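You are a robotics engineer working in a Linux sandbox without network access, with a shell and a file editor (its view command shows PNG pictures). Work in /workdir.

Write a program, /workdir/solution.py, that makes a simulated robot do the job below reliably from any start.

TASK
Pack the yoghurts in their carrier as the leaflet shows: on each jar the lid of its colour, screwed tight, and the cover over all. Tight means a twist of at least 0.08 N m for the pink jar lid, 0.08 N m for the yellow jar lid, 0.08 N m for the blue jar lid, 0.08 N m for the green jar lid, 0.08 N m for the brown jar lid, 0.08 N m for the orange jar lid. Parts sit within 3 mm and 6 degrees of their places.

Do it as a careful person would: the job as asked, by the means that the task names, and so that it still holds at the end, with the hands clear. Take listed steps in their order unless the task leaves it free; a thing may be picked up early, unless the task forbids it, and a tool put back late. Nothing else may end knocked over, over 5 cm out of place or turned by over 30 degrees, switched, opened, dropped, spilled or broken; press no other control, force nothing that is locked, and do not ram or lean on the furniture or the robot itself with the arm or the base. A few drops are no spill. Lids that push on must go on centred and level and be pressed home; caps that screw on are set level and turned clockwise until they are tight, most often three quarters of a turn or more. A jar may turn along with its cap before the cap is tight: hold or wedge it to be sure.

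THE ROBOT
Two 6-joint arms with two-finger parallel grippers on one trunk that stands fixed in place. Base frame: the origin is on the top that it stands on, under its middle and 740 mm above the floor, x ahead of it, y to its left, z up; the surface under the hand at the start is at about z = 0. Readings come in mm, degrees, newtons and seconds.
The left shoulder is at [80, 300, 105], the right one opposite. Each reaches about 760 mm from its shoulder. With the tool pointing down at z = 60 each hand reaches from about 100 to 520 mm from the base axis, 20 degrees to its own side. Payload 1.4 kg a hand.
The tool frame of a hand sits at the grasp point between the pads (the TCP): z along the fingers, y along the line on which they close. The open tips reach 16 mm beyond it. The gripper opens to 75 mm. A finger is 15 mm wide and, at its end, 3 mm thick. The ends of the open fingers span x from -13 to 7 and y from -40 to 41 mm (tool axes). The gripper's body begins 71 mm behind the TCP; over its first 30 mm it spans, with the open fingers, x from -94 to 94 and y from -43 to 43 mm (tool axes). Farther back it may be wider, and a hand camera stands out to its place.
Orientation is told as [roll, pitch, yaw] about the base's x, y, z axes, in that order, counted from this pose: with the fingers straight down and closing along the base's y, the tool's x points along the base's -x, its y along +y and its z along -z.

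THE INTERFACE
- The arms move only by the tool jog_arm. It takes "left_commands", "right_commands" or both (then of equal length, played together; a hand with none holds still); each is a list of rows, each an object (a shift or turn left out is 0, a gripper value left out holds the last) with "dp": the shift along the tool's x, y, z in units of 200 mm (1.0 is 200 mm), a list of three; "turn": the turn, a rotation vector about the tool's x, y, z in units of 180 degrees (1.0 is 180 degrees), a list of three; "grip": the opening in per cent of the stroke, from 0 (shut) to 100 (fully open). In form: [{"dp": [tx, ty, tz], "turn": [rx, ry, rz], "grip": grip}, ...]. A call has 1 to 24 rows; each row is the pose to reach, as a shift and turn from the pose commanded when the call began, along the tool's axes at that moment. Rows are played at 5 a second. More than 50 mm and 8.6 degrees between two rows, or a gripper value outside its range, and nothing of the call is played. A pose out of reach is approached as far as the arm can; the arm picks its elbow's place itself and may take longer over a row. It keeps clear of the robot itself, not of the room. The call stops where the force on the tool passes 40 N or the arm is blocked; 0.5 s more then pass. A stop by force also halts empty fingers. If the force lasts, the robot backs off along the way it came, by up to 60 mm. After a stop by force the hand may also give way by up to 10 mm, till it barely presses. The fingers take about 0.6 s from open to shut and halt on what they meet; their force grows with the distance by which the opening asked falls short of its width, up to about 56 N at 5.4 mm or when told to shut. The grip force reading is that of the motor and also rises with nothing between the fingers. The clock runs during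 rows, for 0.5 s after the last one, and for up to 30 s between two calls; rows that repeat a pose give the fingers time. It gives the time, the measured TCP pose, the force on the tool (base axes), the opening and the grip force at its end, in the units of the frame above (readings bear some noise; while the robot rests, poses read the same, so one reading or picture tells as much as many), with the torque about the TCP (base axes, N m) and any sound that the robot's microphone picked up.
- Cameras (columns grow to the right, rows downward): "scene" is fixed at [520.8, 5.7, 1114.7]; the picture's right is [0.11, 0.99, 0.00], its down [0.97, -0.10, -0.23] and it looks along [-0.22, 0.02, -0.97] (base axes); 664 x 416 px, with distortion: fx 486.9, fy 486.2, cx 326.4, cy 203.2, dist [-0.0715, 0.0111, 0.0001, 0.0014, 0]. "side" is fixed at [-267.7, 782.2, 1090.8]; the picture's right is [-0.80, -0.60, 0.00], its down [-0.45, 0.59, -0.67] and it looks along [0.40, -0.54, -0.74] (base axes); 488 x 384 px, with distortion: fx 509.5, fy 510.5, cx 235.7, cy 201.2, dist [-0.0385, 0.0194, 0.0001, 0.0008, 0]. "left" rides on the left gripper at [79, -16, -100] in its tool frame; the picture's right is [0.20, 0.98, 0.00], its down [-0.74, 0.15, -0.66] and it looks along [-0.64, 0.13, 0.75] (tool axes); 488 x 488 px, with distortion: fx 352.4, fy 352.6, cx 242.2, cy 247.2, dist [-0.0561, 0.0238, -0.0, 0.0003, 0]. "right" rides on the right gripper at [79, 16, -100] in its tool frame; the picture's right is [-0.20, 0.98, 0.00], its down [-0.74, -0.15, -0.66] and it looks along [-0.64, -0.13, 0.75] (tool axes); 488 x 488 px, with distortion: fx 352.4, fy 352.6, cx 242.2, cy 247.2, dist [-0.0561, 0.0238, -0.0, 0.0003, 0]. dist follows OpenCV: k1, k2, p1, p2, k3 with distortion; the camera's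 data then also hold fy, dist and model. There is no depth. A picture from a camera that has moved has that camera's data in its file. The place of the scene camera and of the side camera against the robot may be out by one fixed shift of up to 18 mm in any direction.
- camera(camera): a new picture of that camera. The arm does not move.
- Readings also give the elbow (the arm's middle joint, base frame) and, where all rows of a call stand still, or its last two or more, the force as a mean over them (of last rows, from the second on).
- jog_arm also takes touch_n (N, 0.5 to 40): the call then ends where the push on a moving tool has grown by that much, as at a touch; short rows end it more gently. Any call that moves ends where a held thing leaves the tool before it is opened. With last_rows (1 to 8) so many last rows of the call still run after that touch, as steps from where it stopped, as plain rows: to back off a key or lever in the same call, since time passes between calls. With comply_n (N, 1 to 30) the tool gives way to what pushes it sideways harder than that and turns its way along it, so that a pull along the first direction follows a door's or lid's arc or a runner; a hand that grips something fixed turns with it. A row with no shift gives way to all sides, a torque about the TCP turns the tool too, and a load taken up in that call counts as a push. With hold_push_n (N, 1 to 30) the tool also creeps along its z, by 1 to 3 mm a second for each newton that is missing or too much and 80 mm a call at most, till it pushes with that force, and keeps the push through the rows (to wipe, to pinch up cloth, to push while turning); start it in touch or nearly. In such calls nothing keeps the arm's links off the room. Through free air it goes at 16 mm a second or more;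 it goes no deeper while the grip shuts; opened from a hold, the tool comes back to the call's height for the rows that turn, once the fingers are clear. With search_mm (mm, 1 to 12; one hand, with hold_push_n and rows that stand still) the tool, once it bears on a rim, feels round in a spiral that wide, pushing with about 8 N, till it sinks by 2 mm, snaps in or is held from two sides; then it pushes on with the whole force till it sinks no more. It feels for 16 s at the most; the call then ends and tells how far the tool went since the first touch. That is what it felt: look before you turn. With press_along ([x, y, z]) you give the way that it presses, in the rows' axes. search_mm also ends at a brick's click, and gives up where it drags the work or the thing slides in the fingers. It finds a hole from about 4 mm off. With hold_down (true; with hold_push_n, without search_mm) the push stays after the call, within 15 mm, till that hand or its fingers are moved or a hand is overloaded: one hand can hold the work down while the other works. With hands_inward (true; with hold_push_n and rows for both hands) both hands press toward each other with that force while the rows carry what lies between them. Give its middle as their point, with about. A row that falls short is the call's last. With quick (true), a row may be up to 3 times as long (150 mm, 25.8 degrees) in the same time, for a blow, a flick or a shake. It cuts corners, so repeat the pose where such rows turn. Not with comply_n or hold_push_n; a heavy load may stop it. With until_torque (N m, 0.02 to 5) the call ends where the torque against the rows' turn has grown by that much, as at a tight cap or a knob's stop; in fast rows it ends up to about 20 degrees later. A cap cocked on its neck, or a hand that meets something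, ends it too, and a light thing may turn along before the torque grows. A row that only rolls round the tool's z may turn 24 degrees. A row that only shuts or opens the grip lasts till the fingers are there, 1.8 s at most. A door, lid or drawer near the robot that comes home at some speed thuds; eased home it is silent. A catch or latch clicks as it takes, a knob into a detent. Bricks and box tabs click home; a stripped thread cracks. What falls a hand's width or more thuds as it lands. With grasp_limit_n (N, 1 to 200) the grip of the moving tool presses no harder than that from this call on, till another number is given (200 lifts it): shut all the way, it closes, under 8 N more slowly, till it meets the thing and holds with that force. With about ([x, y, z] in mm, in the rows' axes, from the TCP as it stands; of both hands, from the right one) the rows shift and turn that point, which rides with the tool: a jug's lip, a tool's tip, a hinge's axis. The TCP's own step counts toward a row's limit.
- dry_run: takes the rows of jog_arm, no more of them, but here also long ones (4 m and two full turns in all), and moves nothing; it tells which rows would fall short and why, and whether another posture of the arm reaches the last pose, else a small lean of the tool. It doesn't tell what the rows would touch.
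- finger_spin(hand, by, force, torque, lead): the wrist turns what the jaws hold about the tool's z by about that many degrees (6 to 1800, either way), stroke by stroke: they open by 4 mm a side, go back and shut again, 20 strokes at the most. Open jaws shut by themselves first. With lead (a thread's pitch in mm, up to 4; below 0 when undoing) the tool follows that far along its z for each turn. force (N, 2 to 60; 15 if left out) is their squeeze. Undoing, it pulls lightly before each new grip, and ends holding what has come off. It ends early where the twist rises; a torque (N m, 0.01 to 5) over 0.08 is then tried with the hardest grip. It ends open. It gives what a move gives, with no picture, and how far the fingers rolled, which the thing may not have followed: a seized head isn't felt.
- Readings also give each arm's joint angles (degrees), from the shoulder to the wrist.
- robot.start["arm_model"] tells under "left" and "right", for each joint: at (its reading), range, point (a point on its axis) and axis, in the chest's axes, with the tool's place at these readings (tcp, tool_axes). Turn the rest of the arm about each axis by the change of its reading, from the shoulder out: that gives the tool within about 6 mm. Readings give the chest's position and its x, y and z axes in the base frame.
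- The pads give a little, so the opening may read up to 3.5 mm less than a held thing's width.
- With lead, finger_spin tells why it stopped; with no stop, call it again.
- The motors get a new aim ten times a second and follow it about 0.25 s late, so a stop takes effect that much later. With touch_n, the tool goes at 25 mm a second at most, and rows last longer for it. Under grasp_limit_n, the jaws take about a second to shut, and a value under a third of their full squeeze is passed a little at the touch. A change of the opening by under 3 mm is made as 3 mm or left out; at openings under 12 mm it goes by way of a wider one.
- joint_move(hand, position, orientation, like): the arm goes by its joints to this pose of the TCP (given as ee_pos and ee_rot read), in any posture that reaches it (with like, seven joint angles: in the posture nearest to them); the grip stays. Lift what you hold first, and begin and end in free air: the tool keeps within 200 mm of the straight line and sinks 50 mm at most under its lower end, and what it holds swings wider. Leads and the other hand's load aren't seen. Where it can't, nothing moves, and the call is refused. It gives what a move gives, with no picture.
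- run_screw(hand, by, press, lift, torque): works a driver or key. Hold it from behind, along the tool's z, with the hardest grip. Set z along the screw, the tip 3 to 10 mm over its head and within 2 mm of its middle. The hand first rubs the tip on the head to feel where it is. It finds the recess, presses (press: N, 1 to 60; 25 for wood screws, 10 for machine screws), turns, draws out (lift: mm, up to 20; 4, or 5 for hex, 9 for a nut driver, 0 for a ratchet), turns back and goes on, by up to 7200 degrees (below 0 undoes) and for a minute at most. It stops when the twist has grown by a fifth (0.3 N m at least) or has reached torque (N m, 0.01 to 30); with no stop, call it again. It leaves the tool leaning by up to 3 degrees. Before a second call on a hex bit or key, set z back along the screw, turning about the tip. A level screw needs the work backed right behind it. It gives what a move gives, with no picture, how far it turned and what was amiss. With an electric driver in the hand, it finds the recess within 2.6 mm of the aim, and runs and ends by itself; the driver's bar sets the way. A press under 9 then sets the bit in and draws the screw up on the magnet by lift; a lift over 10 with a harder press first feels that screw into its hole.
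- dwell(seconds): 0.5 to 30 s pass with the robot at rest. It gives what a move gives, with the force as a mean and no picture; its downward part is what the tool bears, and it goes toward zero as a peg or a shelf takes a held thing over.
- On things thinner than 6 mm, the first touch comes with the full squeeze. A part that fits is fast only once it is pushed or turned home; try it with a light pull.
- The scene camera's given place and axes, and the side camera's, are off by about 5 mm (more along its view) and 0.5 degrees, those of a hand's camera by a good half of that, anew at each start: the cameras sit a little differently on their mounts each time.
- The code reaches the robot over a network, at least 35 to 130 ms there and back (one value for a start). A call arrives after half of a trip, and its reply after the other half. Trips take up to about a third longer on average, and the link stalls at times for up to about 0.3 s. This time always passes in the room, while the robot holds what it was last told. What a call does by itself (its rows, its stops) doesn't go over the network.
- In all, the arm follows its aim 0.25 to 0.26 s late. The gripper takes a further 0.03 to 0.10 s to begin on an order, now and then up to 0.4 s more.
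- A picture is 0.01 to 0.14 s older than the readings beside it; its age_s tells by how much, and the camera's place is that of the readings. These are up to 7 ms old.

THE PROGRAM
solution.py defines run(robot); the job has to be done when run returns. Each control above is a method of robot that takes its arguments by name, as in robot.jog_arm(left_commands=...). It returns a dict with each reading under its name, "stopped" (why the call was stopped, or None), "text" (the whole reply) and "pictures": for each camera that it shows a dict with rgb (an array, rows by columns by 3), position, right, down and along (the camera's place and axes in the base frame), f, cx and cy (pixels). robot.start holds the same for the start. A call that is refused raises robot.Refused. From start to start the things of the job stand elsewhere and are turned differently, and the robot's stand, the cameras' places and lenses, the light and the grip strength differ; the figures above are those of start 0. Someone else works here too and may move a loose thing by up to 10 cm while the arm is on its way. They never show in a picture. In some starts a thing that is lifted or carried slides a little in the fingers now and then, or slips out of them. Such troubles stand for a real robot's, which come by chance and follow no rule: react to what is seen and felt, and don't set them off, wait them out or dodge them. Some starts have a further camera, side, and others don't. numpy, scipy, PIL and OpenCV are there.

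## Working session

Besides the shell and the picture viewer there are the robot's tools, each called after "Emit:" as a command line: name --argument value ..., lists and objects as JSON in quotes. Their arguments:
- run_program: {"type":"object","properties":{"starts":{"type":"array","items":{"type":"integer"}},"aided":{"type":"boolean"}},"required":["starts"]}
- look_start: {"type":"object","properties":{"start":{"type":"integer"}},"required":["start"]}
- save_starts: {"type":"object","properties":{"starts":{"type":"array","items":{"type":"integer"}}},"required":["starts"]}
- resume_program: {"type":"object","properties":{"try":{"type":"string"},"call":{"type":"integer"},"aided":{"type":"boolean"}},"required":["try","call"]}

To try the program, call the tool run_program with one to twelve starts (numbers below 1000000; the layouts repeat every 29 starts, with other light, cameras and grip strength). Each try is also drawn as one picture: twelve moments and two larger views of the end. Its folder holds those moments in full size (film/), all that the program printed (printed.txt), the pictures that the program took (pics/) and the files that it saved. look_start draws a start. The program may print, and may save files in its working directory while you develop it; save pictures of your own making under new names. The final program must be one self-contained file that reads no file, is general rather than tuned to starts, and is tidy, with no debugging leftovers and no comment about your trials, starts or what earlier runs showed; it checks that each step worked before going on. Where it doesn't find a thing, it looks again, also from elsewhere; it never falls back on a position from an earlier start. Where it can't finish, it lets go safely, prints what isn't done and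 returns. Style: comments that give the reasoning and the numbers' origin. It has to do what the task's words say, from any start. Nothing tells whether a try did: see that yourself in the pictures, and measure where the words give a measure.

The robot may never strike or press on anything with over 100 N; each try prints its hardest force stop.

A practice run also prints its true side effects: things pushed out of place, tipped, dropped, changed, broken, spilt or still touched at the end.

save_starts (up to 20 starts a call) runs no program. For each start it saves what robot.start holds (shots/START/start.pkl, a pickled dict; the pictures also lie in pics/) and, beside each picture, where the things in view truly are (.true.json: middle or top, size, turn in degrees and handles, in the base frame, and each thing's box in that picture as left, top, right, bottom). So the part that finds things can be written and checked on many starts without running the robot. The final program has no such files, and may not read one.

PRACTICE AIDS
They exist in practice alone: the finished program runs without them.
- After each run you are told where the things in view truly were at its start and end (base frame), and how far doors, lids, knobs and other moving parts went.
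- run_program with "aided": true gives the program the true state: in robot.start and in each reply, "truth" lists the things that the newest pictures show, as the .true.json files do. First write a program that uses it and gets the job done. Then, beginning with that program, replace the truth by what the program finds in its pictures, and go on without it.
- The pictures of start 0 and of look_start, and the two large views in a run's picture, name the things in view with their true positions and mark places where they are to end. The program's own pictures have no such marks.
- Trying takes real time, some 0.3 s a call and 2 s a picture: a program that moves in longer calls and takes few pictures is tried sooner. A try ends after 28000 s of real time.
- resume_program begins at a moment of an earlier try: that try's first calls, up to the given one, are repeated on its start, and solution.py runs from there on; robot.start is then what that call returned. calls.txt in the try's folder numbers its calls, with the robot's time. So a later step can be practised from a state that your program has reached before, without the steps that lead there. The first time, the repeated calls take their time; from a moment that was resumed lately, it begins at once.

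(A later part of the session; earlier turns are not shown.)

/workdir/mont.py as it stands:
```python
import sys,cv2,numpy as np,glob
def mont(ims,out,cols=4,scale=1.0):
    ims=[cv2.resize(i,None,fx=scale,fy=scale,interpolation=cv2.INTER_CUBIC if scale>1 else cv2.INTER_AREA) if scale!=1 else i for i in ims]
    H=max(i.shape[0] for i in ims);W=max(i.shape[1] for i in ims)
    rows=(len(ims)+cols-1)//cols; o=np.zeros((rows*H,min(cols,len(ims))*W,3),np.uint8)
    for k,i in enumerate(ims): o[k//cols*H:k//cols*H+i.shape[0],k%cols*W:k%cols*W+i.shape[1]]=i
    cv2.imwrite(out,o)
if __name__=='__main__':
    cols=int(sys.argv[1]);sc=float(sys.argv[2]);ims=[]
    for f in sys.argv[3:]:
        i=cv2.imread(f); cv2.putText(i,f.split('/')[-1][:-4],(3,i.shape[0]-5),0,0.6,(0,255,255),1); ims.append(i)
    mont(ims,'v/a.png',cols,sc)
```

```bash
cd /workdir; cat src/55_table.py; cat dev/rec.py; cat dl.py; cat b2.py
```

```text
# ---------------------------------------------------------------- seeing the board, the leaflets, the wall and the cover

class Mosaic:
    """A level grid over the table, on which all views are laid over each other."""

    def __init__(self, z, cell):
        self.corner, self.cell = np.array([60., -600.]), cell
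        x, y = np.meshgrid(np.arange(60, 720, cell), np.arange(-600, 600, cell), indexing='ij')
        self.points = np.stack([x, y, np.full_like(x, z)], -1)

    def layers(self, views, image):
        """For each view its image on the grid, NaN where it shows nothing."""
        layers = []
        for view in views:
            pixels = view.project(self.points)
            shows = (sample(view.free, pixels) > .9) & (norm(self.points - view.at[:3, 3]) < 560)
            layers.append(np.where(shows, sample(image(view), pixels), np.nan))
        return np.array(layers, np.float32)

    def read(self, values, points):
        return sample(values, (points[..., 1::-1] - self.corner[::-1]) / self.cell)


def quantile(layers, share):
    """The quantile of the layers that show each cell."""
    count = np.isfinite(layers).sum(0)
    return np.take_along_axis(np.sort(layers, 0), (np.maximum(count - 1, 0) * share + .5).astype(int)[None], 0)[0]


def see_board(views):
    """Cork and table have one colour, but the board's rim is a line on which all views agree."""
    mosaic = Mosaic(2 * BOARD_HALF[2], 2.5)
    layers = mosaic.layers(views, lambda view: view.lightness)
    wood = (quantile(mosaic.layers(views, lambda view: view.blueness), .5) < -.2).astype(np.uint8)
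    wood = cv2.erode(wood, np.ones((5, 5)))     # the leaflets' feet are such lines too, but white on one side
    slopes = [wood * np.nan_to_num(np.minimum(abs(quantile(np.gradient(layers, axis=k), .5)), .15)) for k in (1, 2)]
    offsets, fits = np.arange(-130, 131.), []
    for yaw in np.arange(-10, 10.1, .5):
        frame, score, middle = shift(370, 0, BOARD_HALF[2]) @ turn(2, yaw), 0, np.zeros(3)
        for k in 0, 1:
            points = np.zeros((2, len(offsets), 100, 3))
            points[..., k] = (offsets + [[-BOARD_HALF[k]], [BOARD_HALF[k]]])[..., None]
            points[..., 1 - k] = np.linspace(-.9, .9, 100) * BOARD_HALF[1 - k]
            lines = np.sqrt(mosaic.read(slopes[k], carry(frame, points)).mean(2)).sum(0)        # both rims must show
            score, middle[k] = score + lines.max(), offsets[lines.argmax()]
        fits.append((score, frame @ shift(*middle)))
    return max(fits, key=lambda fit: fit[0])[1]


def see_fixtures(views, board):
    """The feet of the two leaflets and of the wall: lines beyond the board at which the wood ends. Between the table
    and the wall there is a gap of some 15 mm."""
    mosaic = Mosaic(0, 2.5)
    blueness = np.clip(quantile(mosaic.layers(views, lambda view: view.blueness), .3), -.35, -.1)

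    def foot(start, outward, half, most_yaw):
        gone, yaw = combinations(np.arange(0, 170, 2), np.arange(-most_yaw, most_yaw + .1))
        frames = pose(rot(2, yaw), start + gone[:, None] * outward)
        line = np.outer(np.linspace(-half, half, 60), np.cross(UP, outward))
        steps = sum(np.sign(d) * mosaic.read(blueness, carry(frames, line + d * outward)) for d in (-15, -4, 4, 15))
        return frames[np.argmax(np.nan_to_num(steps).mean(1))]

    x, y = board[:2, 3]
    ahead, right = np.array([1., 0, 0]), np.array([0., -1, 0])
    return ([foot(np.array([x + BOARD_HALF[0], y + side, 0]), ahead, 190, 6) for side in (-220, 220)],
            foot(np.array([x, y - BOARD_HALF[1], 0]), right, 200, 3) @ shift(y=-14))


def box_silhouette(box, at, view, spacing):
    """Points on the edges of a box that bound it in the view, their directions, and the way to its middle."""
    camera, parts = carry(inv(at @ box.at), view.at[None, :3, 3])[0], []
    for axis, first, second in itertools.product(range(3), (-1, 1), (-1, 1)):
        i, j = (axis + 1) % 3, (axis + 2) % 3
        if (first * camera[i] > box.half[i]) != (second * camera[j] > box.half[j]):
            points = np.zeros((max(int(2 * box.half[axis] / spacing), 2), 3))
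            points[:, axis] = np.linspace(3 - box.half[axis], box.half[axis] - 3, len(points))
            points[:, i], points[:, j] = first * box.half[i], second * box.half[j]
            parts.append((carry(box.at, points), np.tile(np.eye(3)[axis], (len(points), 1)), -unit(points)))
    return map(np.concatenate, zip(*parts))


def bar_edges(at, view, weight):
    creamy = view.cached('creamy', lambda: view.lightness - 2 * view.blueness)
    return Edges(*box_silhouette(COVER_BAR, at, view, 4), creamy, .06, weight)


def cover_outline(at, view):
    """The cover is a clear blue box with a white bar on top."""
    return [Edges(*box_silhouette(COVER_BODY, at, view, 7), view.blueness, .03), bar_edges(at, view, .7)]


def hovering_outline(at, view):
    """Over the carrier, the step from wood to white could pass for the cover's lower edge. So only what is bluer
    than white counts, which makes the cover look a millimetre smaller all round."""
    image = view.cached('bluer', lambda: np.clip(view.blueness, -.05, .15))
    points, along, inward = box_silhouette(Prism(COVER_BODY.at, COVER_BODY.half - (1.1, 1.1, .2)), at, view, 7)
    lower = points[:, 2] < 1 - COVER_HALF[2]
    return [bar_edges(at, view, 1.3)] + [Edges(points[part], along[part], inward[part], image, .02, weight)
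                                         for part, weight in ((lower, .5), (~lower, 1))]


def level_prior(degrees):
    return lambda poses: np.degrees(poses[:, :2, 2]) / degrees


def fit_cover(guess, views, reaches=(10, 7, 4, 2.5, 1.5), prisms=()):
    """The share of the cover's outline that is there, and its pose."""
    at, support = snap(guess, views, cover_outline, reaches, level_prior(1.5), prisms)
    on_steps, seen = support.sum(0)
    return on_steps / (seen + 15), at


def see_cover(views, room, carrier):
    """At the level of its top the cover is bluish in every view, and what lies round it is not."""
    mosaic = Mosaic(78, 5.)
    blue = (np.clip(quantile(mosaic.layers(views, lambda view: view.blueness), .25), -.3, 0) + .15) / .15
    blue[Prism(carrier, CARRIER_HALF + (0, 0, 60)).distance(mosaic.points) < 0] = -.5
    below = mosaic.points.reshape(-1, 3) * (1, 1, 0)
    blue[Prism(room.board, BOARD_HALF + (40, 30, 20)).distance(below).reshape(blue.shape) > 0] = 0      # floor, wall
    blue = np.nan_to_num(blue)
    grid = np.stack(np.meshgrid(*[np.arange(-34, 35) * mosaic.cell] * 2, indexing='ij'), -1)
    guesses = []
    for yaw in range(-180, 0, 4):
        outside = (abs(grid @ rot(2, yaw)[:2, :2]) - COVER_HALF[:2]).max(-1)
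        match = cv2.filter2D(blue, -1, np.select([outside < -25, outside < 0, outside < 20], [.4, 1, -1.], 0),
                             borderType=cv2.BORDER_CONSTANT)
        guesses.append((match.max(), yaw, below[match.argmax()]))
    fits, tried = [], []
    for _, yaw, middle in sorted(guesses, key=lambda guess: -guess[0]):
        if len(tried) < 8 and all(abs(wrap(yaw - other, 180)) > 10 for other in tried):
            tried.append(yaw)
            guess = shift(*middle[:2], 2 * BOARD_HALF[2] + COVER_HALF[2]) @ turn(2, yaw)
            shown = [sample(view.free, view.project(carry(guess, TOP_RIM[0]))).mean() * sharpness(view, middle)
                     for view in views]
            fits.append(fit_cover(guess, [views[k] for k in np.argsort(shown)[-5:]], (16, 10, 7, 4, 2.5, 1.5)))
    return max(fits, key=lambda fit: fit[0])


# ---- practice hooks
import builtins, pickle, time, traceback, os, functools, resource
np.set_printoptions(precision=1, suppress=True, linewidth=220)
_REC, _T0, _P = [], time.time(), [None]
def print(*a):
    open('log.txt', 'a').write(f'[{len(_REC)}] ' + ' '.join(f'{x:.2f}' if isinstance(x, float) else str(x) for x in a) + '\n')
def _put(e):
    _REC.append(0)
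    with open('rec.pkl', 'ab') as f: pickle.dump(e, f)
    if len(_REC) > _MAXCALLS or time.time() - _T0 > _MAXREAL: raise SystemExit('practice limit')
_MAXCALLS, _MAXREAL = 1300, 3300
def _state():
    p = _P[0]
    return dict(arms={a.name: dict(offsets=a.offsets, mount=a.mount, base=a.base, white=a.white, aim=a.aim, aim_known=a.aim_known, first_q=a.first_q, landmark=a.landmark, grip=a.grip, held=a.held and a.held.name) for a in p.arms},
                things={t.name: (t.at, t.seat, t.doubted, t.doubts) for t in p.room.things}, room=(p.room.board, p.room.wall, p.room.leaflets))
_call = Link.call
def _rec_call(self, control, **kw):
    t0 = time.time(); st = _state()
    if time.process_time() > 900: raise SystemExit('practice cpu limit')
    try: reply = _call(self, control, **kw)
    except Trouble as e:
        _put(dict(control=control, kw=kw, refused=str(e), state=st)); raise
    d = {k: v for k, v in reply.items() if k not in ('pictures', 'arm_model')}
    pics = {c: dict(p, rgb=cv2.imencode('.png', p['rgb'])[1]) for c, p in (reply.get('pictures') or {}).items()}
    _put(dict(control=control, kw=kw, reply=d, pics=pics, real=time.time() - t0, tag=getattr(self, 'tag', ''), state=st))
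    for t in reply.get('truth') or []: self.truth[t['name']] = t
    for l in reply.get('text', '').split('\n'):
        if any(w in l for w in ('leant', 'out of reach', 'sound', 'heard', 'thud', 'crack')): print('!!', l[:200])
    if reply.get('stopped') and 'until_torque' not in kw: print('!! stopped', reply['stopped'])
    return reply
Link.call = _rec_call
_init = Observer.__init__
def _rec_init(self, robot):
    _init(self, robot); _P[0] = self; self.link.truth = {t['name']: t for t in robot.start.get('truth') or []}
    _put(dict(control='start', kw={}, reply={k: v for k, v in robot.start.items() if k not in ('pictures', 'arm_model')},
                     pics={c: dict(p, rgb=cv2.imencode('.png', p['rgb'])[1]) for c, p in (robot.start.get('pictures') or {}).items()}))
Observer.__init__ = _rec_init
def _dump(): pass
def _tn(t): return {'jar': f'{t.colour} yoghurt jar', 'lid': f'{t.colour} jar lid', 'cover': 'carrier cover', 'carrier': 'yoghurt carrier'}[t.kind]
def _err(t, at=None):
    at = t.at if at is None else at
    T = _P[0].link.truth.get(_tn(t))
    if at is None: return f'{t.name}: unknown'
    s = f'{t.name} {at[:3, 3].round()} tilt {tilt(at):.0f}'
    return s + (f" err {(at[:3, 3] - T['centre']).round()} truetilt {T['tilt']}" if T else '')
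def _rel(t):
    T, C = (_P[0].link.truth.get(_tn(x)) for x in (t, _P[0].carrier))
    if not T or not C: return ''
    y = C['yaw'] + 180 * round((heading(_P[0].carrier.at) - C['yaw']) / 180)
    return f"true off seat {(np.array(T['centre']) - C['centre']) @ rot(2, y) - seat_of(t)[:3, 3]} yaw {wrap(T['yaw'] - C['yaw'], 90):.0f} tilt {T['tilt']}"
def _trace(cls, name, before=None, after=None):
    f = getattr(cls, name, None)
    if f is None: return
    @functools.wraps(f)
    def g(self, *a, **k):
        link = _P[0].link; old = getattr(link, 'tag', ''); link.tag = old + '/' + name
        if before: print(name, before(self, *a, **k))
        try: r = f(self, *a, **k)
        finally: link.tag = old
        if after:
            s = after(self, r, *a, **k)
            if s: print(name, '->', s)
        return r
    setattr(cls, name, g)
def _pitch(t, grasp): return f'pitch {np.degrees(np.arctan2(grasp[2, 0], -grasp[2, 2])):.0f} h {grasp[2, 3]:.0f}'
_trace(Packer, 'survey', after=lambda s, r: '\n   ' + '\n   '.join(_err(t) + (' doubted' if t.doubted else '') for t in s.room.things))
_trace(Packer, 'pack', lambda s, t: f'==== {t.name} real {time.time() - _T0:.0f} cpu {time.process_time():.0f} mem {resource.getrusage(0).ru_maxrss // 1000}', lambda s, r, t: f'{t.done} {_rel(t)}')
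_trace(Packer, 'find', lambda s, things, *a, **k: [t.name for t in things][:3])
_trace(Packer, 'locate', after=lambda s, r, t, *a, **k: f'{len(r)} views ' + _err(t))
_trace(Packer, 'take', lambda s, arm, t, g, v: f'{arm.name} {_pitch(t, g)} askew {t.askew(inv(g)):.0f}', lambda s, r, arm, t, g, v: f'w {arm.width} {_pitch(t, inv(arm.grip))} grip {arm.grip[:3, 3]} ' + _err(t, arm.tool @ arm.grip))
_trace(Packer, 'set_down', lambda s, arm, at: f'{at[:3, 3]} tilt {tilt(at):.0f}')
_trace(Packer, 'look_at_work', after=lambda s, r, arm: f'off seat {(inv(s.seat(arm.held)) @ arm.tool @ arm.grip)[:3, 3]} tilt {tilt(inv(s.seat(arm.held)) @ arm.tool @ arm.grip):.1f} yaw {wrap(heading(inv(s.seat(arm.held)) @ arm.tool @ arm.grip), 90):.1f} grip {arm.grip[:3, 3]} {_pitch(0, inv(arm.grip))} | {_rel(arm.held)}')
_trace(Packer, 'track_held', after=lambda s, r, v: '' if s.worth > .65 else f'worth {s.worth:.2f}')
_trace(Packer, 'make_room', lambda s, t, k: t.name)
for _n in ('line_up', 'approach', 'seat_jar', 'seat_lid', 'seat_cover', 'tighten', 'swing_back', 'regrip_lid', 'calibrate_on_carrier', 'review', 'back_off', 'fetch', 'watch_cover'): _trace(Packer, _n)
_hd = lambda s, arm: (lambda o: f'at {o[:3, 3]} tilt {tilt(o):.1f} yaw {wrap(heading(o), 90):.1f} F {arm.reading("ft_force")}')(inv(s.seat(arm.held)) @ arm.tool @ arm.grip)
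_trace(Packer, 'sink', after=lambda s, r, arm, *a: _hd(s, arm))
_trace(Packer, 'feel_round', after=lambda s, r, arm, *a: _hd(s, arm))
_play = Arm.play
def _rec_play(self, q, opening=None, **o):
    b = self.tool; r = _play(self, q, opening, **o)
    if 'until_torque' in o: print('   stroke', len(q), 'turned', -heading(self.tool @ inv(b)), 'before', self.held.turned, (r or '')[:18], 'h', _P[0].height(self), self.reading('wrist_torque'), 'w', self.width)
    return r
Arm.play = _rec_play
_run = run
def run(robot):
    try: _run(robot)
    except BaseException: print(traceback.format_exc())
    print(f'END real {time.time() - _T0:.0f} cpu {time.process_time():.0f}'); _dump()
"""offline loader"""
import glob,pickle,sys,time,os
for _f in sorted(glob.glob('/workdir/src/*.py')): exec(compile(open(_f).read(),_f,'exec'))
from mont import mont
np.set_printoptions(precision=2,suppress=True,linewidth=220)
class FakeRobot:
    Refused=Exception
    def __init__(s,start): s.start=start
def load_rec(f):
    out=[]
    with open(f,'rb') as h:
        while True:
            try: e=pickle.load(h)
            except EOFError: return out
            out+=e if isinstance(e,list) else [e]
class Run:
    def __init__(s,d):
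        s.dir=d if '/' in d else glob.glob('/workdir/runs/'+d)[0]; s.rec=load_rec(s.dir+'/rec.pkl')
    def at(s,k):
        """packer as it stood when call k was made (readings after it); .view if it was a picture"""
        p=Packer(FakeRobot(s.rec[0]['reply'])); p.truth={}
        for e in s.rec[:k+1]:
            if 'reply' in e:
                p.link.readings.update(e['reply'])
                for t in e['reply'].get('truth') or []: p.truth[t['name']]=t
        st=s.rec[k]['state']; p.by={t.name:t for t in p.room.things}
        for a in p.arms:
            a.__dict__.update(st['arms'][a.name]); a.held=a.held and p.by[a.held]
        for n,v in st['things'].items(): t=p.by[n]; t.at,t.seat,t.doubted,t.doubts=v
        p.room.board,p.room.wall,p.room.leaflets=st['room']
        p.view=s.view(k,p); return p
    def view(s,k,p):
        for c,q in s.rec[k].get('pics',{}).items():
            for a in p.arms:
                if a.name==c:
                    w=[e['reply'][c+'_gripper_width'] for e in s.rec[:k+1] if c+'_gripper_width' in e.get('reply',{})][-1]
                    v=View(a,dict(q,rgb=cv2.imdecode(q['rgb'],1)),[x for o in p.arms for x in (o.trunk(o.q) if o is a else o.prisms(o.q))]); v.opening=w; v.k=k; return v
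    def shots(s,tag=''): return [k for k,e in enumerate(s.rec) if e['control']=='camera' and tag in e.get('tag','')]
def bgr(v): return np.ascontiguousarray(v.rgb[...,::-1])
def dots(im,uv,c=(0,0,255),s=1,r=1):
    for p in np.reshape(uv,(-1,2)):
        if np.isfinite(p).all() and abs(p).max()<5000: cv2.circle(im,tuple(int(x) for x in np.round(((p+.5)*s-.5)*16)),int(16*r),c,-1,cv2.LINE_AA,4)
    return im
def big(im,s): return cv2.resize(im,None,fx=s,fy=s,interpolation=cv2.INTER_CUBIC)
def draw(p,v,s=1,held=True):
    im=big(bgr(v),s)
    for t in p.room.things:
        at=t.at
        for a in p.arms:
            if a.held is t and held: at=a.tool@a.grip
        if at is None: continue
        for e in (carrier_outline if t.kind=='carrier' else outline_of(t))(at,v):
            if len(e.points): dots(im,v.project(carry(at,e.points)),(0,0,255) if t.kind!='carrier' else (255,0,0),s,.8)
    cv2.putText(im,str(v.k),(3,18),0,.6,(0,255,255),2); return im
from dl import *
import sys
for name in sys.argv[1:]:
    r=Run(name)
    ks=[k for k in r.shots() if any(t in r.rec[k]['tag'] for t in ('watch_cover',)) or (name.endswith('28') and 627<k<646)]
    for k in ks:
        p=r.at(k); v=p.view; arm=v.arm
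        out=[]
        for pr in (p.in_the_way(p.carrier,p.cover),p.in_the_way(p.carrier)):
          for off in ((0,0),(12,0),(0,12),(40,30)):
            L=arm.landmark@shift(*off); p.put_carrier(L)
            pr2=p.in_the_way(p.carrier,p.cover) if len(out)<4 else p.in_the_way(p.carrier)
            at,s=snap(L,[v],p.laden_outline,(7,5,3,2,2),staying_near(L,1.5,.5),pr2)
            out.append('%3.0f/%3.0f'%tuple(s[0]))
        print(name,k,arm.name,*out[:4],'|',*out[4:])
```

```bash
cd /workdir; cat src/50_pots.py
```

```text
# ---------------------------------------------------------------- seeing lids and jars
# A lid is seen by its colour. The glass of a jar hardly shows, so a jar is seen by its label band. Both are a loop
# round their z axis, the lid's closed by two faces.

BAND_Z = 5.2                                    # the band's middle lies this far above the jar's


def matt(cosine):
    """1 where a lid's flat face shows its colour, 0 where it is seen at such a slant that it only gleams."""
    return np.clip((abs(cosine) - .25) / .15, 0, 1)


class Loop:
    def __init__(self, half, corner, half_height, closed):
        self.half_height = half_height
        flat, arc = 2 * (half - corner), np.pi / 2 * corner
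        quarter, gone = combinations(range(4), (np.arange(14) + .5) / 14 * (flat + arc))
        self.normals = rot(2, 90 * quarter + np.degrees(np.maximum(gone - flat, 0) / corner))[..., 0]
        sides = rot(2, 90 * quarter)
        self.ring = flat / 2 * sides[..., 0] + (np.minimum(gone, flat) - flat / 2)[:, None] * sides[..., 1]
        self.ring += corner * self.normals
        # The skin: points, and their normals made as long as the area that each stands for. The rows miss the text.
        area = (flat + arc) / 7 * half_height / 2
        skin = [(self.ring[k % 2::2] + z * half_height * UP, area * self.normals[k % 2::2])
                for k, z in enumerate((-.8, -.4, .4, .8))]
        for end in (UP, -UP) if closed else ():
            skin.append((half * sunflower(50) + half_height * end, np.tile(np.pi * half ** 2 / 50 * end, (50, 1))))
        self.points, self.areas = (np.concatenate(part) for part in zip(*skin))

    def overlap(self, poses, view, colour):
        """For each pose the area (mm2) that would show in the view, and how much of that has the colour."""
        way = unit(carry(inv(poses), view.at[None, :3, 3]) - self.points)
        pixels = view.project(carry(poses, self.points))
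        shown = np.maximum((way * self.areas).sum(-1), 0) * sample(view.free, pixels)
        shown *= np.where(self.areas[:, 2] == 0, 1, matt(way[..., 2]))
        return shown.sum(-1), (shown * sample(view.colour(colour), pixels)).sum(-1)

    def rim(self, end, at, view, least):
        """The part of the upper (end 1) or lower rim where the side faces the camera."""
        ring = self.ring + end * self.half_height * UP
        keep = facing(at, view, ring, self.normals) > least
        return ring[keep], np.cross(self.normals[keep], UP), np.tile(-end * UP, (keep.sum(), 1))

    def flanks(self, at, view):
        """The two lines at which the side turns away from the camera."""
        side = facing(at, view, self.ring, self.normals)
        k = np.flatnonzero((side > 0) != (np.roll(side, 1) > 0))
        k = np.repeat(k - (abs(side[k - 1]) < abs(side[k])), 4)
        heights = np.resize([-.75, -.45, .45, .75], len(k)) * self.half_height
        return self.ring[k] + np.outer(heights, UP), np.tile(UP, (len(k), 1)), -self.normals[k]


def sunflower(count):
    """Points spread evenly over the unit disc."""
    k = np.arange(count) + .5
    return rot(2, 137.5 * k)[..., 0] * np.sqrt(k / count)[:, None]


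LID, BAND = Loop(23.7, 23.7, 7.7, True), Loop(25., 10., 10.4, False)      # as fitted to pictures
LOOPS = {'lid': LID, 'jar': BAND}
SIDES = {'lid': Loop(23.75, 23.75, 7.9, False), 'jar': BAND}                # for held things; a lid's face may gleam


def loop_outline(kind, colour, held=False):
    def band(at, view):
        return [Edges(*part, view.colour(colour), .06, sharp=True)
                for part in (BAND.rim(1, at, view, .2), BAND.rim(-1, at, view, .2), BAND.flanks(at, view))]

    def lid(at, view):
        """The ribbed side mirrors what is round it, so it is the flat face that counts most. Close by, in the hand,
        the flanks tell the distance."""
        loop, cosine = (SIDES if held else LOOPS)['lid'], facing(at, view, np.zeros(3), UP)[0]
        end, image = np.copysign(1, cosine), view.colour(colour)
        ring = loop.ring + end * loop.half_height * UP
        far = facing(at, view, ring, loop.normals) <= .1
        face = image if matt(cosine) > .7 else view.free
        if held:
            face = view.likeness(view.project(carry(at, ring * (.4, .4, 1))))
        return [Edges(ring[far], np.cross(loop.normals[far], UP), -loop.normals[far], face, .06, sharp=True),
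                Edges(*loop.rim(end, at, view, .1), image, .06, sharp=True),
                Edges(*loop.rim(-end, at, view, .1), image, .06, .5, sharp=True),
                Edges(*loop.flanks(at, view), image, .06, .7 if held else .5, sharp=not held)]

    return lid if kind == 'lid' else band


def colour_round(places, view, colour):
    """The area (mm2) of this colour that shows within 42 mm of each place, and the share of that disc in sight."""
    way = unit(places - view.at[:3, 3])
    across = unit(np.cross(way, view.at[:3, 0]))
    disc = 42 * sunflower(160)
    pixels = view.project(places[:, None] + disc[:, :1] * across[:, None] + disc[:, 1:2] * np.cross(way, across)[:, None])
    free = sample(view.free, pixels)
    return np.pi * 42 ** 2 * (free * sample(view.colour(colour), pixels)).mean(1), free.mean(1)


def patches(view, colour):
    """The rays through the middles of the patches of a colour that are large enough for a lid or a band."""
    mask = cv2.morphologyEx((view.colour(colour) * view.free > .5).astype(np.uint8), cv2.MORPH_OPEN, np.ones((3, 3)))
    _, _, stats, middles = cv2.connectedComponentsWithStats(mask)
    if len(middles) < 2:
        return np.zeros((0, 3))
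    distance = norm(view.on_level(middles[1:], 30) - view.at[:3, 3])
    large = (stats[1:, cv2.CC_STAT_AREA] * (distance / view.focal[0]) ** 2 > 130) & (distance < 650)
    return unit(view.rays(middles[1:]))[large]


def sharpness(view, places):
    return np.minimum(1, 300 / norm(places - view.at[:3, 3])) ** 2


def colour_places(views, colour, room, known):
    """Yields places on the table where the views show this colour, the most agreed on first.

    Each patch is put at the height at which most other views have a patch too. That weeds out the leaflets'
    pictures. Patches in line with a yielded place, or with one of the known things (which may grow), are spent."""
    found = [(k, ray) for k, view in enumerate(views) for ray in patches(view, colour) if ray[2] < -.2]
    if not found:
        return
    owner, rays = (np.array(part) for part in zip(*found))
    eyes, z = np.array([views[k].at[:3, 3] for k in owner]), np.arange(10., 200, 10)
    places = eyes[:, None] + rays[:, None] * ((z - eyes[:, 2:]) / rays[:, 2:])[..., None]
    votes = np.tile(-abs(z - 35) / 400, (len(rays), 1))
    for k, view in enumerate(views):
        off_ray = norm(np.cross(places[:, :, None] - view.at[:3, 3], rays[owner == k])).min(-1, initial=1e3)
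        hit = np.exp(-.5 * (off_ray / 14) ** 2)
        votes += sharpness(view, places[:, 3:4]) * (hit - .3 * (1 - hit) * sample(view.free, view.project(places)))
    places, votes = places[np.arange(len(rays)), votes.argmax(1)], votes.max(1)
    votes[~room.on_table(places) | (places[:, 2] > 115)] = 0
    for _ in range(5):
        for thing in known():
            votes[norm(np.cross(thing.at[:3, 3] - eyes, rays)) < 38] = 0
        if votes.max() <= .1:
            return
        place = places[np.argmax(votes)]
        yield place
        votes[norm(np.cross(place - eyes, rays)) < 28] = 0


def agreement(kind, colour, at, views):
    """How well a loop at this pose and the colour near it cover each other, from 0 to 1, and the area (mm2) that
    this rests on."""
    both = either = 0
    for view in views:
        shown, coloured = LOOPS[kind].overlap(at, view, colour)
        weight = sharpness(view, at[:3, 3])
        both += 2 * weight * coloured
        either += weight * (shown + colour_round(at[None, :3, 3], view, colour)[0][0])
    return both / max(either, 1), either / 2


def search_loop(kind, colour, place, views):
    """The loop's pose near a place, by breeding poses: those that cover most colour and least else live on."""
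    random = np.random.default_rng(0)

    def jiggled(poses, mm, degrees):
        turns = Rotation.from_rotvec(random.normal(0, degrees, (len(poses), 3)), degrees=True).as_matrix()
        return poses @ pose(turns, random.normal(0, mm, (len(poses), 3)))

    poses = np.r_[jiggled(np.tile(pose(p=place), (150, 1, 1)), 7, 10) @ turn(2, random.uniform(0, 90, 150)),
                  jiggled(np.tile(pose(p=place), (450 if kind == 'jar' else 50, 1, 1)), 7, 90)]
    for size in 1, .8, .6, .5, .4, .3, .2, .15:
        gain = 0
        for view in views:
            shown, coloured = LOOPS[kind].overlap(poses, view, colour)
            nearer = norm(place - view.at[:3, 3]) / norm(poses[:, :3, 3] - view.at[:3, 3])
            gain += sharpness(view, place) * nearer ** 2 * (coloured - .5 * shown)
        best = poses[np.argsort(-gain)[:int(6 + 24 * size)]]
        poses = np.r_[best, jiggled(np.resize(best, (180, 4, 4)), 5 * size, 14 * size)]
    return best[0]


def best_views(views, place, colour, count=6):
    """The views that show a place best, the very best last."""
    worth = []
    for view in views:
        area, share = colour_round(place[None], view, colour)
        worth.append(share[0] ** 2 * np.clip(area[0] / 600, .2, 1) * (300 / norm(place - view.at[:3, 3])) ** 2)
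    return [views[k] for k in np.argsort(worth)[-count:] if worth[k] > .03]


YOGHURT_TINTS = {'pink': (.18, .06), 'yellow': (.05, -.27), 'blue': (.04, .15),
                 'green': (-.04, -.23), 'brown': (.2, -.18), 'orange': (.17, -.25)}


def mouth_up(colour, band, views):
    """How much more the pictures look as if the jar's mouth lay along the band's +z than along its -z.

    On one side of the band there is yoghurt. On the other there is the neck, whose glass makes things greener."""
    body = np.array(combinations((-18, -6, 6, 18), (-18, -6, 6, 18), (-20, -26, -32, -36))).T
    neck = 12 * sunflower(20) + 28 * UP
    evidence = 0
    for view, end in itertools.product(views, (1, -1)):
        pixels = view.project(carry(band, np.r_[body, neck] * end))
        counts = sample(view.free, pixels) * (1 - sample(view.colour(colour), pixels))
        tints = sample(view.tint, pixels)
        unlike = np.minimum(norm(tints - YOGHURT_TINTS[colour]), .2)
        unlike[len(body):] = np.clip(tints[len(body):].sum(1) / 2, -.15, .05)
        evidence -= end * np.average(unlike, weights=counts + 1e-6) * sharpness(view, band[:3, 3])
    return evidence / len(views)


def fit_lid(colour, guess, views):
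    """An outline alone leaves a lid's tilt open, so the fit starts from several and the best supported one wins."""
    place = pose(p=guess[:3, 3])
    starts = [place, guess] + [place @ turn(2, way) @ turn(0, 22) for way in range(0, 360, 60)]
    fits = [snap(at, views, loop_outline('lid', colour), (4, 3, 2, 1, 1)) for at in starts]
    at, support = max(fits, key=lambda fit: 2 * fit[1][:, 0].sum() - fit[1][:, 1].sum())
    return (at if at[2, 2] > 0 else at @ turn(0, 180)), support


def fit_jar(colour, band, views):
    """The jar's pose from a guess at its band's, with the mouth taken to be the higher end."""
    band, support = snap(band, views, loop_outline('jar', colour), (4, 3, 2, 1, 1))
    at = band @ shift(z=-BAND_Z)
    return (at if at[2, 2] > 0 else upended(at)), support


def upended(at):
    """The other pose of a jar that has its band in the same place."""
    return at @ shift(z=2 * BAND_Z) @ turn(0, 180)


def loop_pose(thing, at):
    return at @ shift(z=BAND_Z) if thing.kind == 'jar' else at


def merit(thing, at, support, views):
    """From 0 to 1; true fits reach 0.4 to 0.9, and a lid's shape on a jar or a jar's on a lid mostly under 0.3."""
    cover, area = agreement(thing.kind, thing.colour, loop_pose(thing, at), views)
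    on_steps, seen = support.sum(0)
    return cover * on_steps / (seen + 15) * area / (area + 150) * (-5 < at[2, 3] < 140)


def find_pot(thing, place, views):
    """The merit and the pose of a lid or jar near a place."""
    chosen = best_views(views, place, thing.colour)
    guess = search_loop(thing.kind, thing.colour, place, chosen) if chosen else None
    if guess is None or agreement(thing.kind, thing.colour, guess, chosen)[0] < .45:
        return 0, None
    chosen = best_views(views, guess[:3, 3], thing.colour)
    at, support = (fit_lid if thing.kind == 'lid' else fit_jar)(thing.colour, guess, chosen)
    return merit(thing, at, support, chosen), at


def outline_of(thing, held=False):
    """The outline of a lid, a jar or the cover, in the thing's own frame."""
    if thing.kind == 'cover':
        return cover_outline
    outline = loop_outline(thing.kind, thing.colour, held)
    return lambda at, view: moved_edges(outline, at, loop_pose(thing, pose()), view)


def moved_edges(outline, at, within, view):
    """The edges of a shape that sits within another one."""
    parts = outline(at @ within, view)
    for edges in parts:
        edges.points = carry(within, edges.points)
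        edges.along, edges.inward = edges.along @ within[:3, :3].T, edges.inward @ within[:3, :3].T
    return parts


def refit(thing, at, views, prior=None, prisms=(), reaches=(6, 4, 3, 2, 1, 1), held=False):
    """Refines a pose that is nearly right. Also gives the share of the outline that the last view bears out."""
    at, support = snap(at, views, outline_of(thing, held), reaches, prior, prisms)
    return at, support[-1, 0] / (support[-1, 1] + 6)
```

```bash
cd /workdir; python3 b2.py 016_start28 016_start25 016_start4 016_start19 2>&1 | cut -c1-140; grep -n -A40 "==== cover" runs/016_start25/log.txt | cut -c1-220 | head -70
```

```text
016_start28 629 right 137/407  67/408  49/418  22/444 | 103/133  47/140  45/141  15/219
016_start28 632 right 199/390 121/389  69/392  52/419 | 145/189  66/196  52/179  31/238
016_start28 634 right 115/414  49/435  48/436  18/425 |  99/122  44/162  42/109  19/145
016_start28 636 right  76/189  50/218  40/180  12/240 |  59/ 92  38/124  32/ 88   8/136
016_start28 638 right 125/401  73/404  53/403  46/380 | 116/176  64/174  52/193  43/234
016_start28 640 right 148/372  66/358  43/352  29/303 | 120/158  52/162  30/119  19/ 94
016_start28 643 right 202/388 114/391  68/391  54/418 | 148/192  71/198  55/181  33/241
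016_start28 645 right 108/409  47/437  45/430  16/428 |  93/119  42/158  38/105  16/146
016_start25 732 right  84/323  32/307  30/311   8/252 |  58/ 86  26/ 80  22/ 75   9/ 79
016_start25 743 right 119/394  46/395  57/408  24/402 |  75/ 94  29/114  38/112  23/170
016_start25 754 right  81/343  40/338  31/334   8/270 |  50/ 84  31/102  32/ 84  10/ 92
016_start25 759 right  77/345  42/338  31/334   3/269 |  49/ 78  28/ 92  28/ 73   4/ 67
016_start25 763 right  26/273  21/276   8/264   1/238 |   1/  1   4/ 24   0/  0   0/ 32
016_start25 766 right  27/272  24/274   5/263   5/238 |   4/  5   4/ 38   2/  3   0/ 37
016_start25 772 right  98/337  48/339  42/336   9/274 |  65/100  38/112  34/ 92   8/ 96
016_start25 777 right  85/345  49/338  32/334   7/272 |  51/ 80  33/104  26/ 82   3/ 84
016_start25 781 right  25/266  18/272   8/265   4/238 |   1/  6   5/ 34   0/  4   0/ 39
016_start25 785 right  28/329  20/326  11/342   0/271 |   1/ 54   5/ 85   0/ 48   0/ 94
016_start25 804 right  68/374  45/371  24/360  10/360 |  33/ 48  22/ 74  20/ 53   3/ 81
016_start25 810 right  68/376  42/366  23/372   8/354 |  29/ 53  21/ 76  20/ 54   4/ 75
016_start25 814 right  62/376  48/366  22/369  10/356 |  34/ 44  22/ 74  18/ 51   6/ 81
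016_start25 818 right  27/304  25/320   8/307  13/317 |   0/  0  10/ 24   0/  0   4/ 82
016_start25 821 right  24/302  29/318   6/300  12/321 |   3/  6  17/ 40   3/  5   4/ 90
016_start25 827 right  57/373  44/373  23/362  10/354 |  30/ 52  20/ 78  21/ 55   3/ 82
016_start25 832 right  68/375  47/368  21/360   8/355 |  30/ 57  22/ 81  18/ 52   4/ 74
016_start25 836 right  58/372  40/367  25/360   6/356 |  23/ 53  21/ 76  19/ 53   2/ 78
016_start25 838 right  21/321  26/329   8/323   8/322 |   0/  0  13/ 18   0/  0   3/ 78
016_start25 842 right  22/360  29/364  11/362  14/355 |   7/ 53  14/ 82   8/ 52   7/141
016_start25 858 right  66/374  53/372  24/360   8/348 |  28/ 56  28/ 76  19/ 52   6/ 81
016_start25 864 right  64/372  42/366  24/367  10/354 |  24/ 46  18/ 67  20/ 49   4/ 76
016_start25 868 right  28/301  33/319  11/305  14/324 |   0/  0  15/ 30   0/  0   4/ 88
016_start25 872 right  35/364  33/363  11/358  14/360 |   7/ 90  14/117   8/ 87   9/182
016_start25 887 right 115/407  58/421  32/415  23/425 |  74/104  36/128  20/115  14/181
016_start25 893 right 115/408  52/422  46/415  14/422 |  83/103  44/136  38/ 93  20/160
016_start25 897 right 116/407  52/420  56/415  18/420 |  80/ 97  41/132  38/ 89  18/154
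016_start25 899 right  63/340  33/355  27/340   5/378 |   0/  0   4/ 40   0/  0   1/111
016_start25 903 right  62/396  38/413  27/406   6/426 |   9/ 12   9/ 68   9/ 13   0/128
016_start4 771 right 145/401  65/392  60/414  13/406 |  96/123  34/136  48/130  12/188
016_start4 778 right 104/324  32/302  29/322  12/284 |  73/ 97  21/ 85  24/ 98  10/113
016_start4 785 right 141/402  56/394  62/416  22/418 |  95/121  31/138  46/130  20/196
016_start4 790 right 122/401  66/394  51/414  20/420 |  91/109  52/113  38/104  18/153
016_start4 792 right  57/346  34/345  16/348   6/385 |   0/  0   1/ 14   0/  1   3/110
016_start4 796 right  56/399  33/390  19/412   7/411 |   1/  8   3/101   4/ 10   3/128
016_start19 665 right 130/388  53/376  48/398  22/396 |  94/110  32/119  38/113  19/185
016_start19 676 right 132/389  54/378  47/399  22/394 |  96/113  32/120  37/114  18/189
016_start19 687 right 123/388  53/374  45/397  20/396 |  92/110  32/118  35/112  18/182
016_start19 692 right 106/385  44/376  40/395  16/391 |  74/ 86  36/ 98  29/ 86  14/134
016_start19 694 right  40/309  27/307  16/312   4/333 |   0/  0   4/  6   0/  1   3/ 89
016_start19 698 right  43/372  28/365  15/386   5/391 |   3/  6   4/ 42   4/  8   2/114
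194:[718] pack ==== cover real 2139 cpu 120 mem 299
195-[722] locate -> 1 views cover [449. 308.  51.] tilt 0 err [ 1.  2. -5.] truetilt 0
196-[722] take left pitch -30 h 44 askew 0
197-[730] take -> w 59.7 pitch -30 h 44 grip [18.3  0.  40.6] cover [439. 306.  89.] tilt 3 err [-1.  0. -6.] truetilt 3
198-[733] the carrier is not where it was
199-[744] the carrier is not where it was
200-[755] look_at_work -> off seat [ -7.7 -17.7  73.3] tilt 2.4 yaw 0.4 grip [21.9  5.4 36. ] pitch -30 h 42 | true off seat [  4.2 -17.7  73. ] yaw -1 tilt 1
201-[760] look_at_work -> off seat [-2.   0.7 64.5] tilt 1.4 yaw 0.2 grip [22.6  7.2 38.9] pitch -30 h 45 | true off seat [11.   0.8 67. ] yaw -1 tilt 1
202-[761] sink -> at [-0.9  1.1  7.1] tilt 1.3 yaw -0.1 F [0.4, -0.8, 2.0]
203-[763] feel_round -> at [-2.5  6.2  7.4] tilt 2.1 yaw 0.3 F [-0.8, 1.8, -1.7]
204-[764] look_at_work -> off seat [-4.4  7.1  1.5] tilt 1.1 yaw -0.5 grip [25.   9.1 44.4] pitch -31 h 51 | true off seat [ 8.6  5.6 10. ] yaw -1 tilt 0
205-[766] feel_round -> at [-4.4  7.   1.1] tilt 1.2 yaw -0.4 F [-0.1, 0.2, 1.0]
206-[767] look_at_work -> off seat [-4.4  7.5  1. ] tilt 0.9 yaw -0.4 grip [24.5  9.1 44.7] pitch -32 h 51 | true off seat [ 8.6  5.6 10. ] yaw -1 tilt 0
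207-[767] the cover is not down on the carrier
208-[773] look_at_work -> off seat [ -4.6 -11.2  78.8] tilt 1.9 yaw -0.3 grip [22.3  7.6 38.1] pitch -32 h 44 | true off seat [  7.9 -12.5  80. ] yaw -1 tilt 2
209-[778] look_at_work -> off seat [ 1.   0.4 69.8] tilt 0.3 yaw -0.0 grip [22.9  6.6 38. ] pitch -32 h 44 | true off seat [13.1 -1.1 72. ] yaw -1 tilt 0
210-[779] sink -> at [-3.5  3.8  5.4] tilt 1.9 yaw 0.2 F [1.5, -0.7, 1.2]
211-[781] feel_round -> at [-3.5  4.7  5.2] tilt 2.5 yaw 0.1 F [0.8, -1.8, 0.4]
212-[782] look_at_work -> off seat [-6.1  2.5 -1.9] tilt 2.4 yaw -0.2 grip [28.8  9.1 42.6] pitch -34 h 52 | true off seat [6.9 1.5 7. ] yaw -1 tilt 1
213-[786] the cover did not stay down
214-[792] locate -> 2 views cover [413.  34.  84.] tilt 3 err [ 2. -1. -3.] truetilt 3
215-[792] take left pitch 30 h 42 askew 0
216-[802] take -> w 17.8 pitch 30 h 44 grip [-17.   0.  41.] cover [408.  39. 121.] tilt 4 err [-0. -1. -3.] truetilt 5
217-[805] look_at_work -> off seat [-8.9 -9.6 62.5] tilt 2.8 yaw 0.2 grip [-24.1   1.   43.5] pitch 31 h 50 | true off seat [  0.8 -11.   70. ] yaw 0 tilt 3
218-[811] look_at_work -> off seat [-0.7  0.3 71.7] tilt 2.1 yaw 0.3 grip [-22.8  -0.4  40.8] pitch 30 h 47 | true off seat [ 8.2 -2.4 76. ] yaw 0 tilt 0
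219-[815] look_at_work -> off seat [-1.   1.7 68.2] tilt 0.6 yaw 0.2 grip [-23.3  -1.2  40.4] pitch 31 h 47 | true off seat [ 8.1 -1.4 72. ] yaw 0 tilt 2
220-[816] sink -> at [1.  3.7 4.4] tilt 1.7 yaw -0.2 F [0.4, 0.7, 0.8]
221-[818] feel_round -> at [-0.3  3.7  2.4] tilt 1.2 yaw -0.1 F [-2.4, 0.9, -1.9]
222-[819] look_at_work -> off seat [-3.   4.2  1.1] tilt 2.6 yaw -0.3 grip [-26.3  -1.8  40.1] pitch 33 h 48 | true off seat [6.9 1.5 7. ] yaw -1 tilt 3
223-[821] feel_round -> at [-2.5  4.4  0.6] tilt 2.5 yaw -0.2 F [-3.7, 0.9, -2.5]
224-[822] look_at_work -> off seat [-7.4  2.8 -2.9] tilt 2.7 yaw -0.2 grip [-32.2  -0.2  40.6] pitch 34 h 52 | true off seat [7.9 1.6 6. ] yaw -1 tilt 2
225-[822] the cover is not down on the carrier
226-[828] look_at_work -> off seat [-2.  -7.5 63.7] tilt 2.7 yaw -0.0 grip [-32.5  -0.1  46.4] pitch 35 h 57 | true off seat [ 9.7 -9.3 71. ] yaw 0 tilt 3
227-[833] look_at_work -> off seat [ 0.7 -0.1 75. ] tilt 2.0 yaw 0.1 grip [-29.8  -0.8  43.6] pitch 34 h 53 | true off seat [10.2 -2.3 79. ] yaw -1 tilt 0
228-[837] look_at_work -> off seat [ 1.  -1.6 69.4] tilt 0.4 yaw -0.5 grip [-28.9  -1.2  44.2] pitch 34 h 53 | true off seat [10.3 -4.3 74. ] yaw -1 tilt 2
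229-[838] sink -> at [0.  5.2 3.9] tilt 1.9 yaw -0.2 F [5.7, -1.7, 2.3]
230-[839] look_at_work -> off seat [-2.9  3.8 -1.2] tilt 1.6 yaw -0.6 grip [-34.2   0.1  46.7] pitch 36 h 58 | true off seat [8.8 2.6 8. ] yaw -1 tilt 1
231-[843] the cover did not stay down
232-[846] locate -> 1 views cover [411.  36.  84.] tilt 2 err [-0.  3. -3.] truetilt 3
233-[846] take left pitch 30 h 42 askew 0
234-[856] take -> w 17.8 pitch 30 h 43 grip [-15.5   0.   41. ] cover [408.  35. 120.] tilt 4 err [-1. -2. -2.] truetilt 5
```

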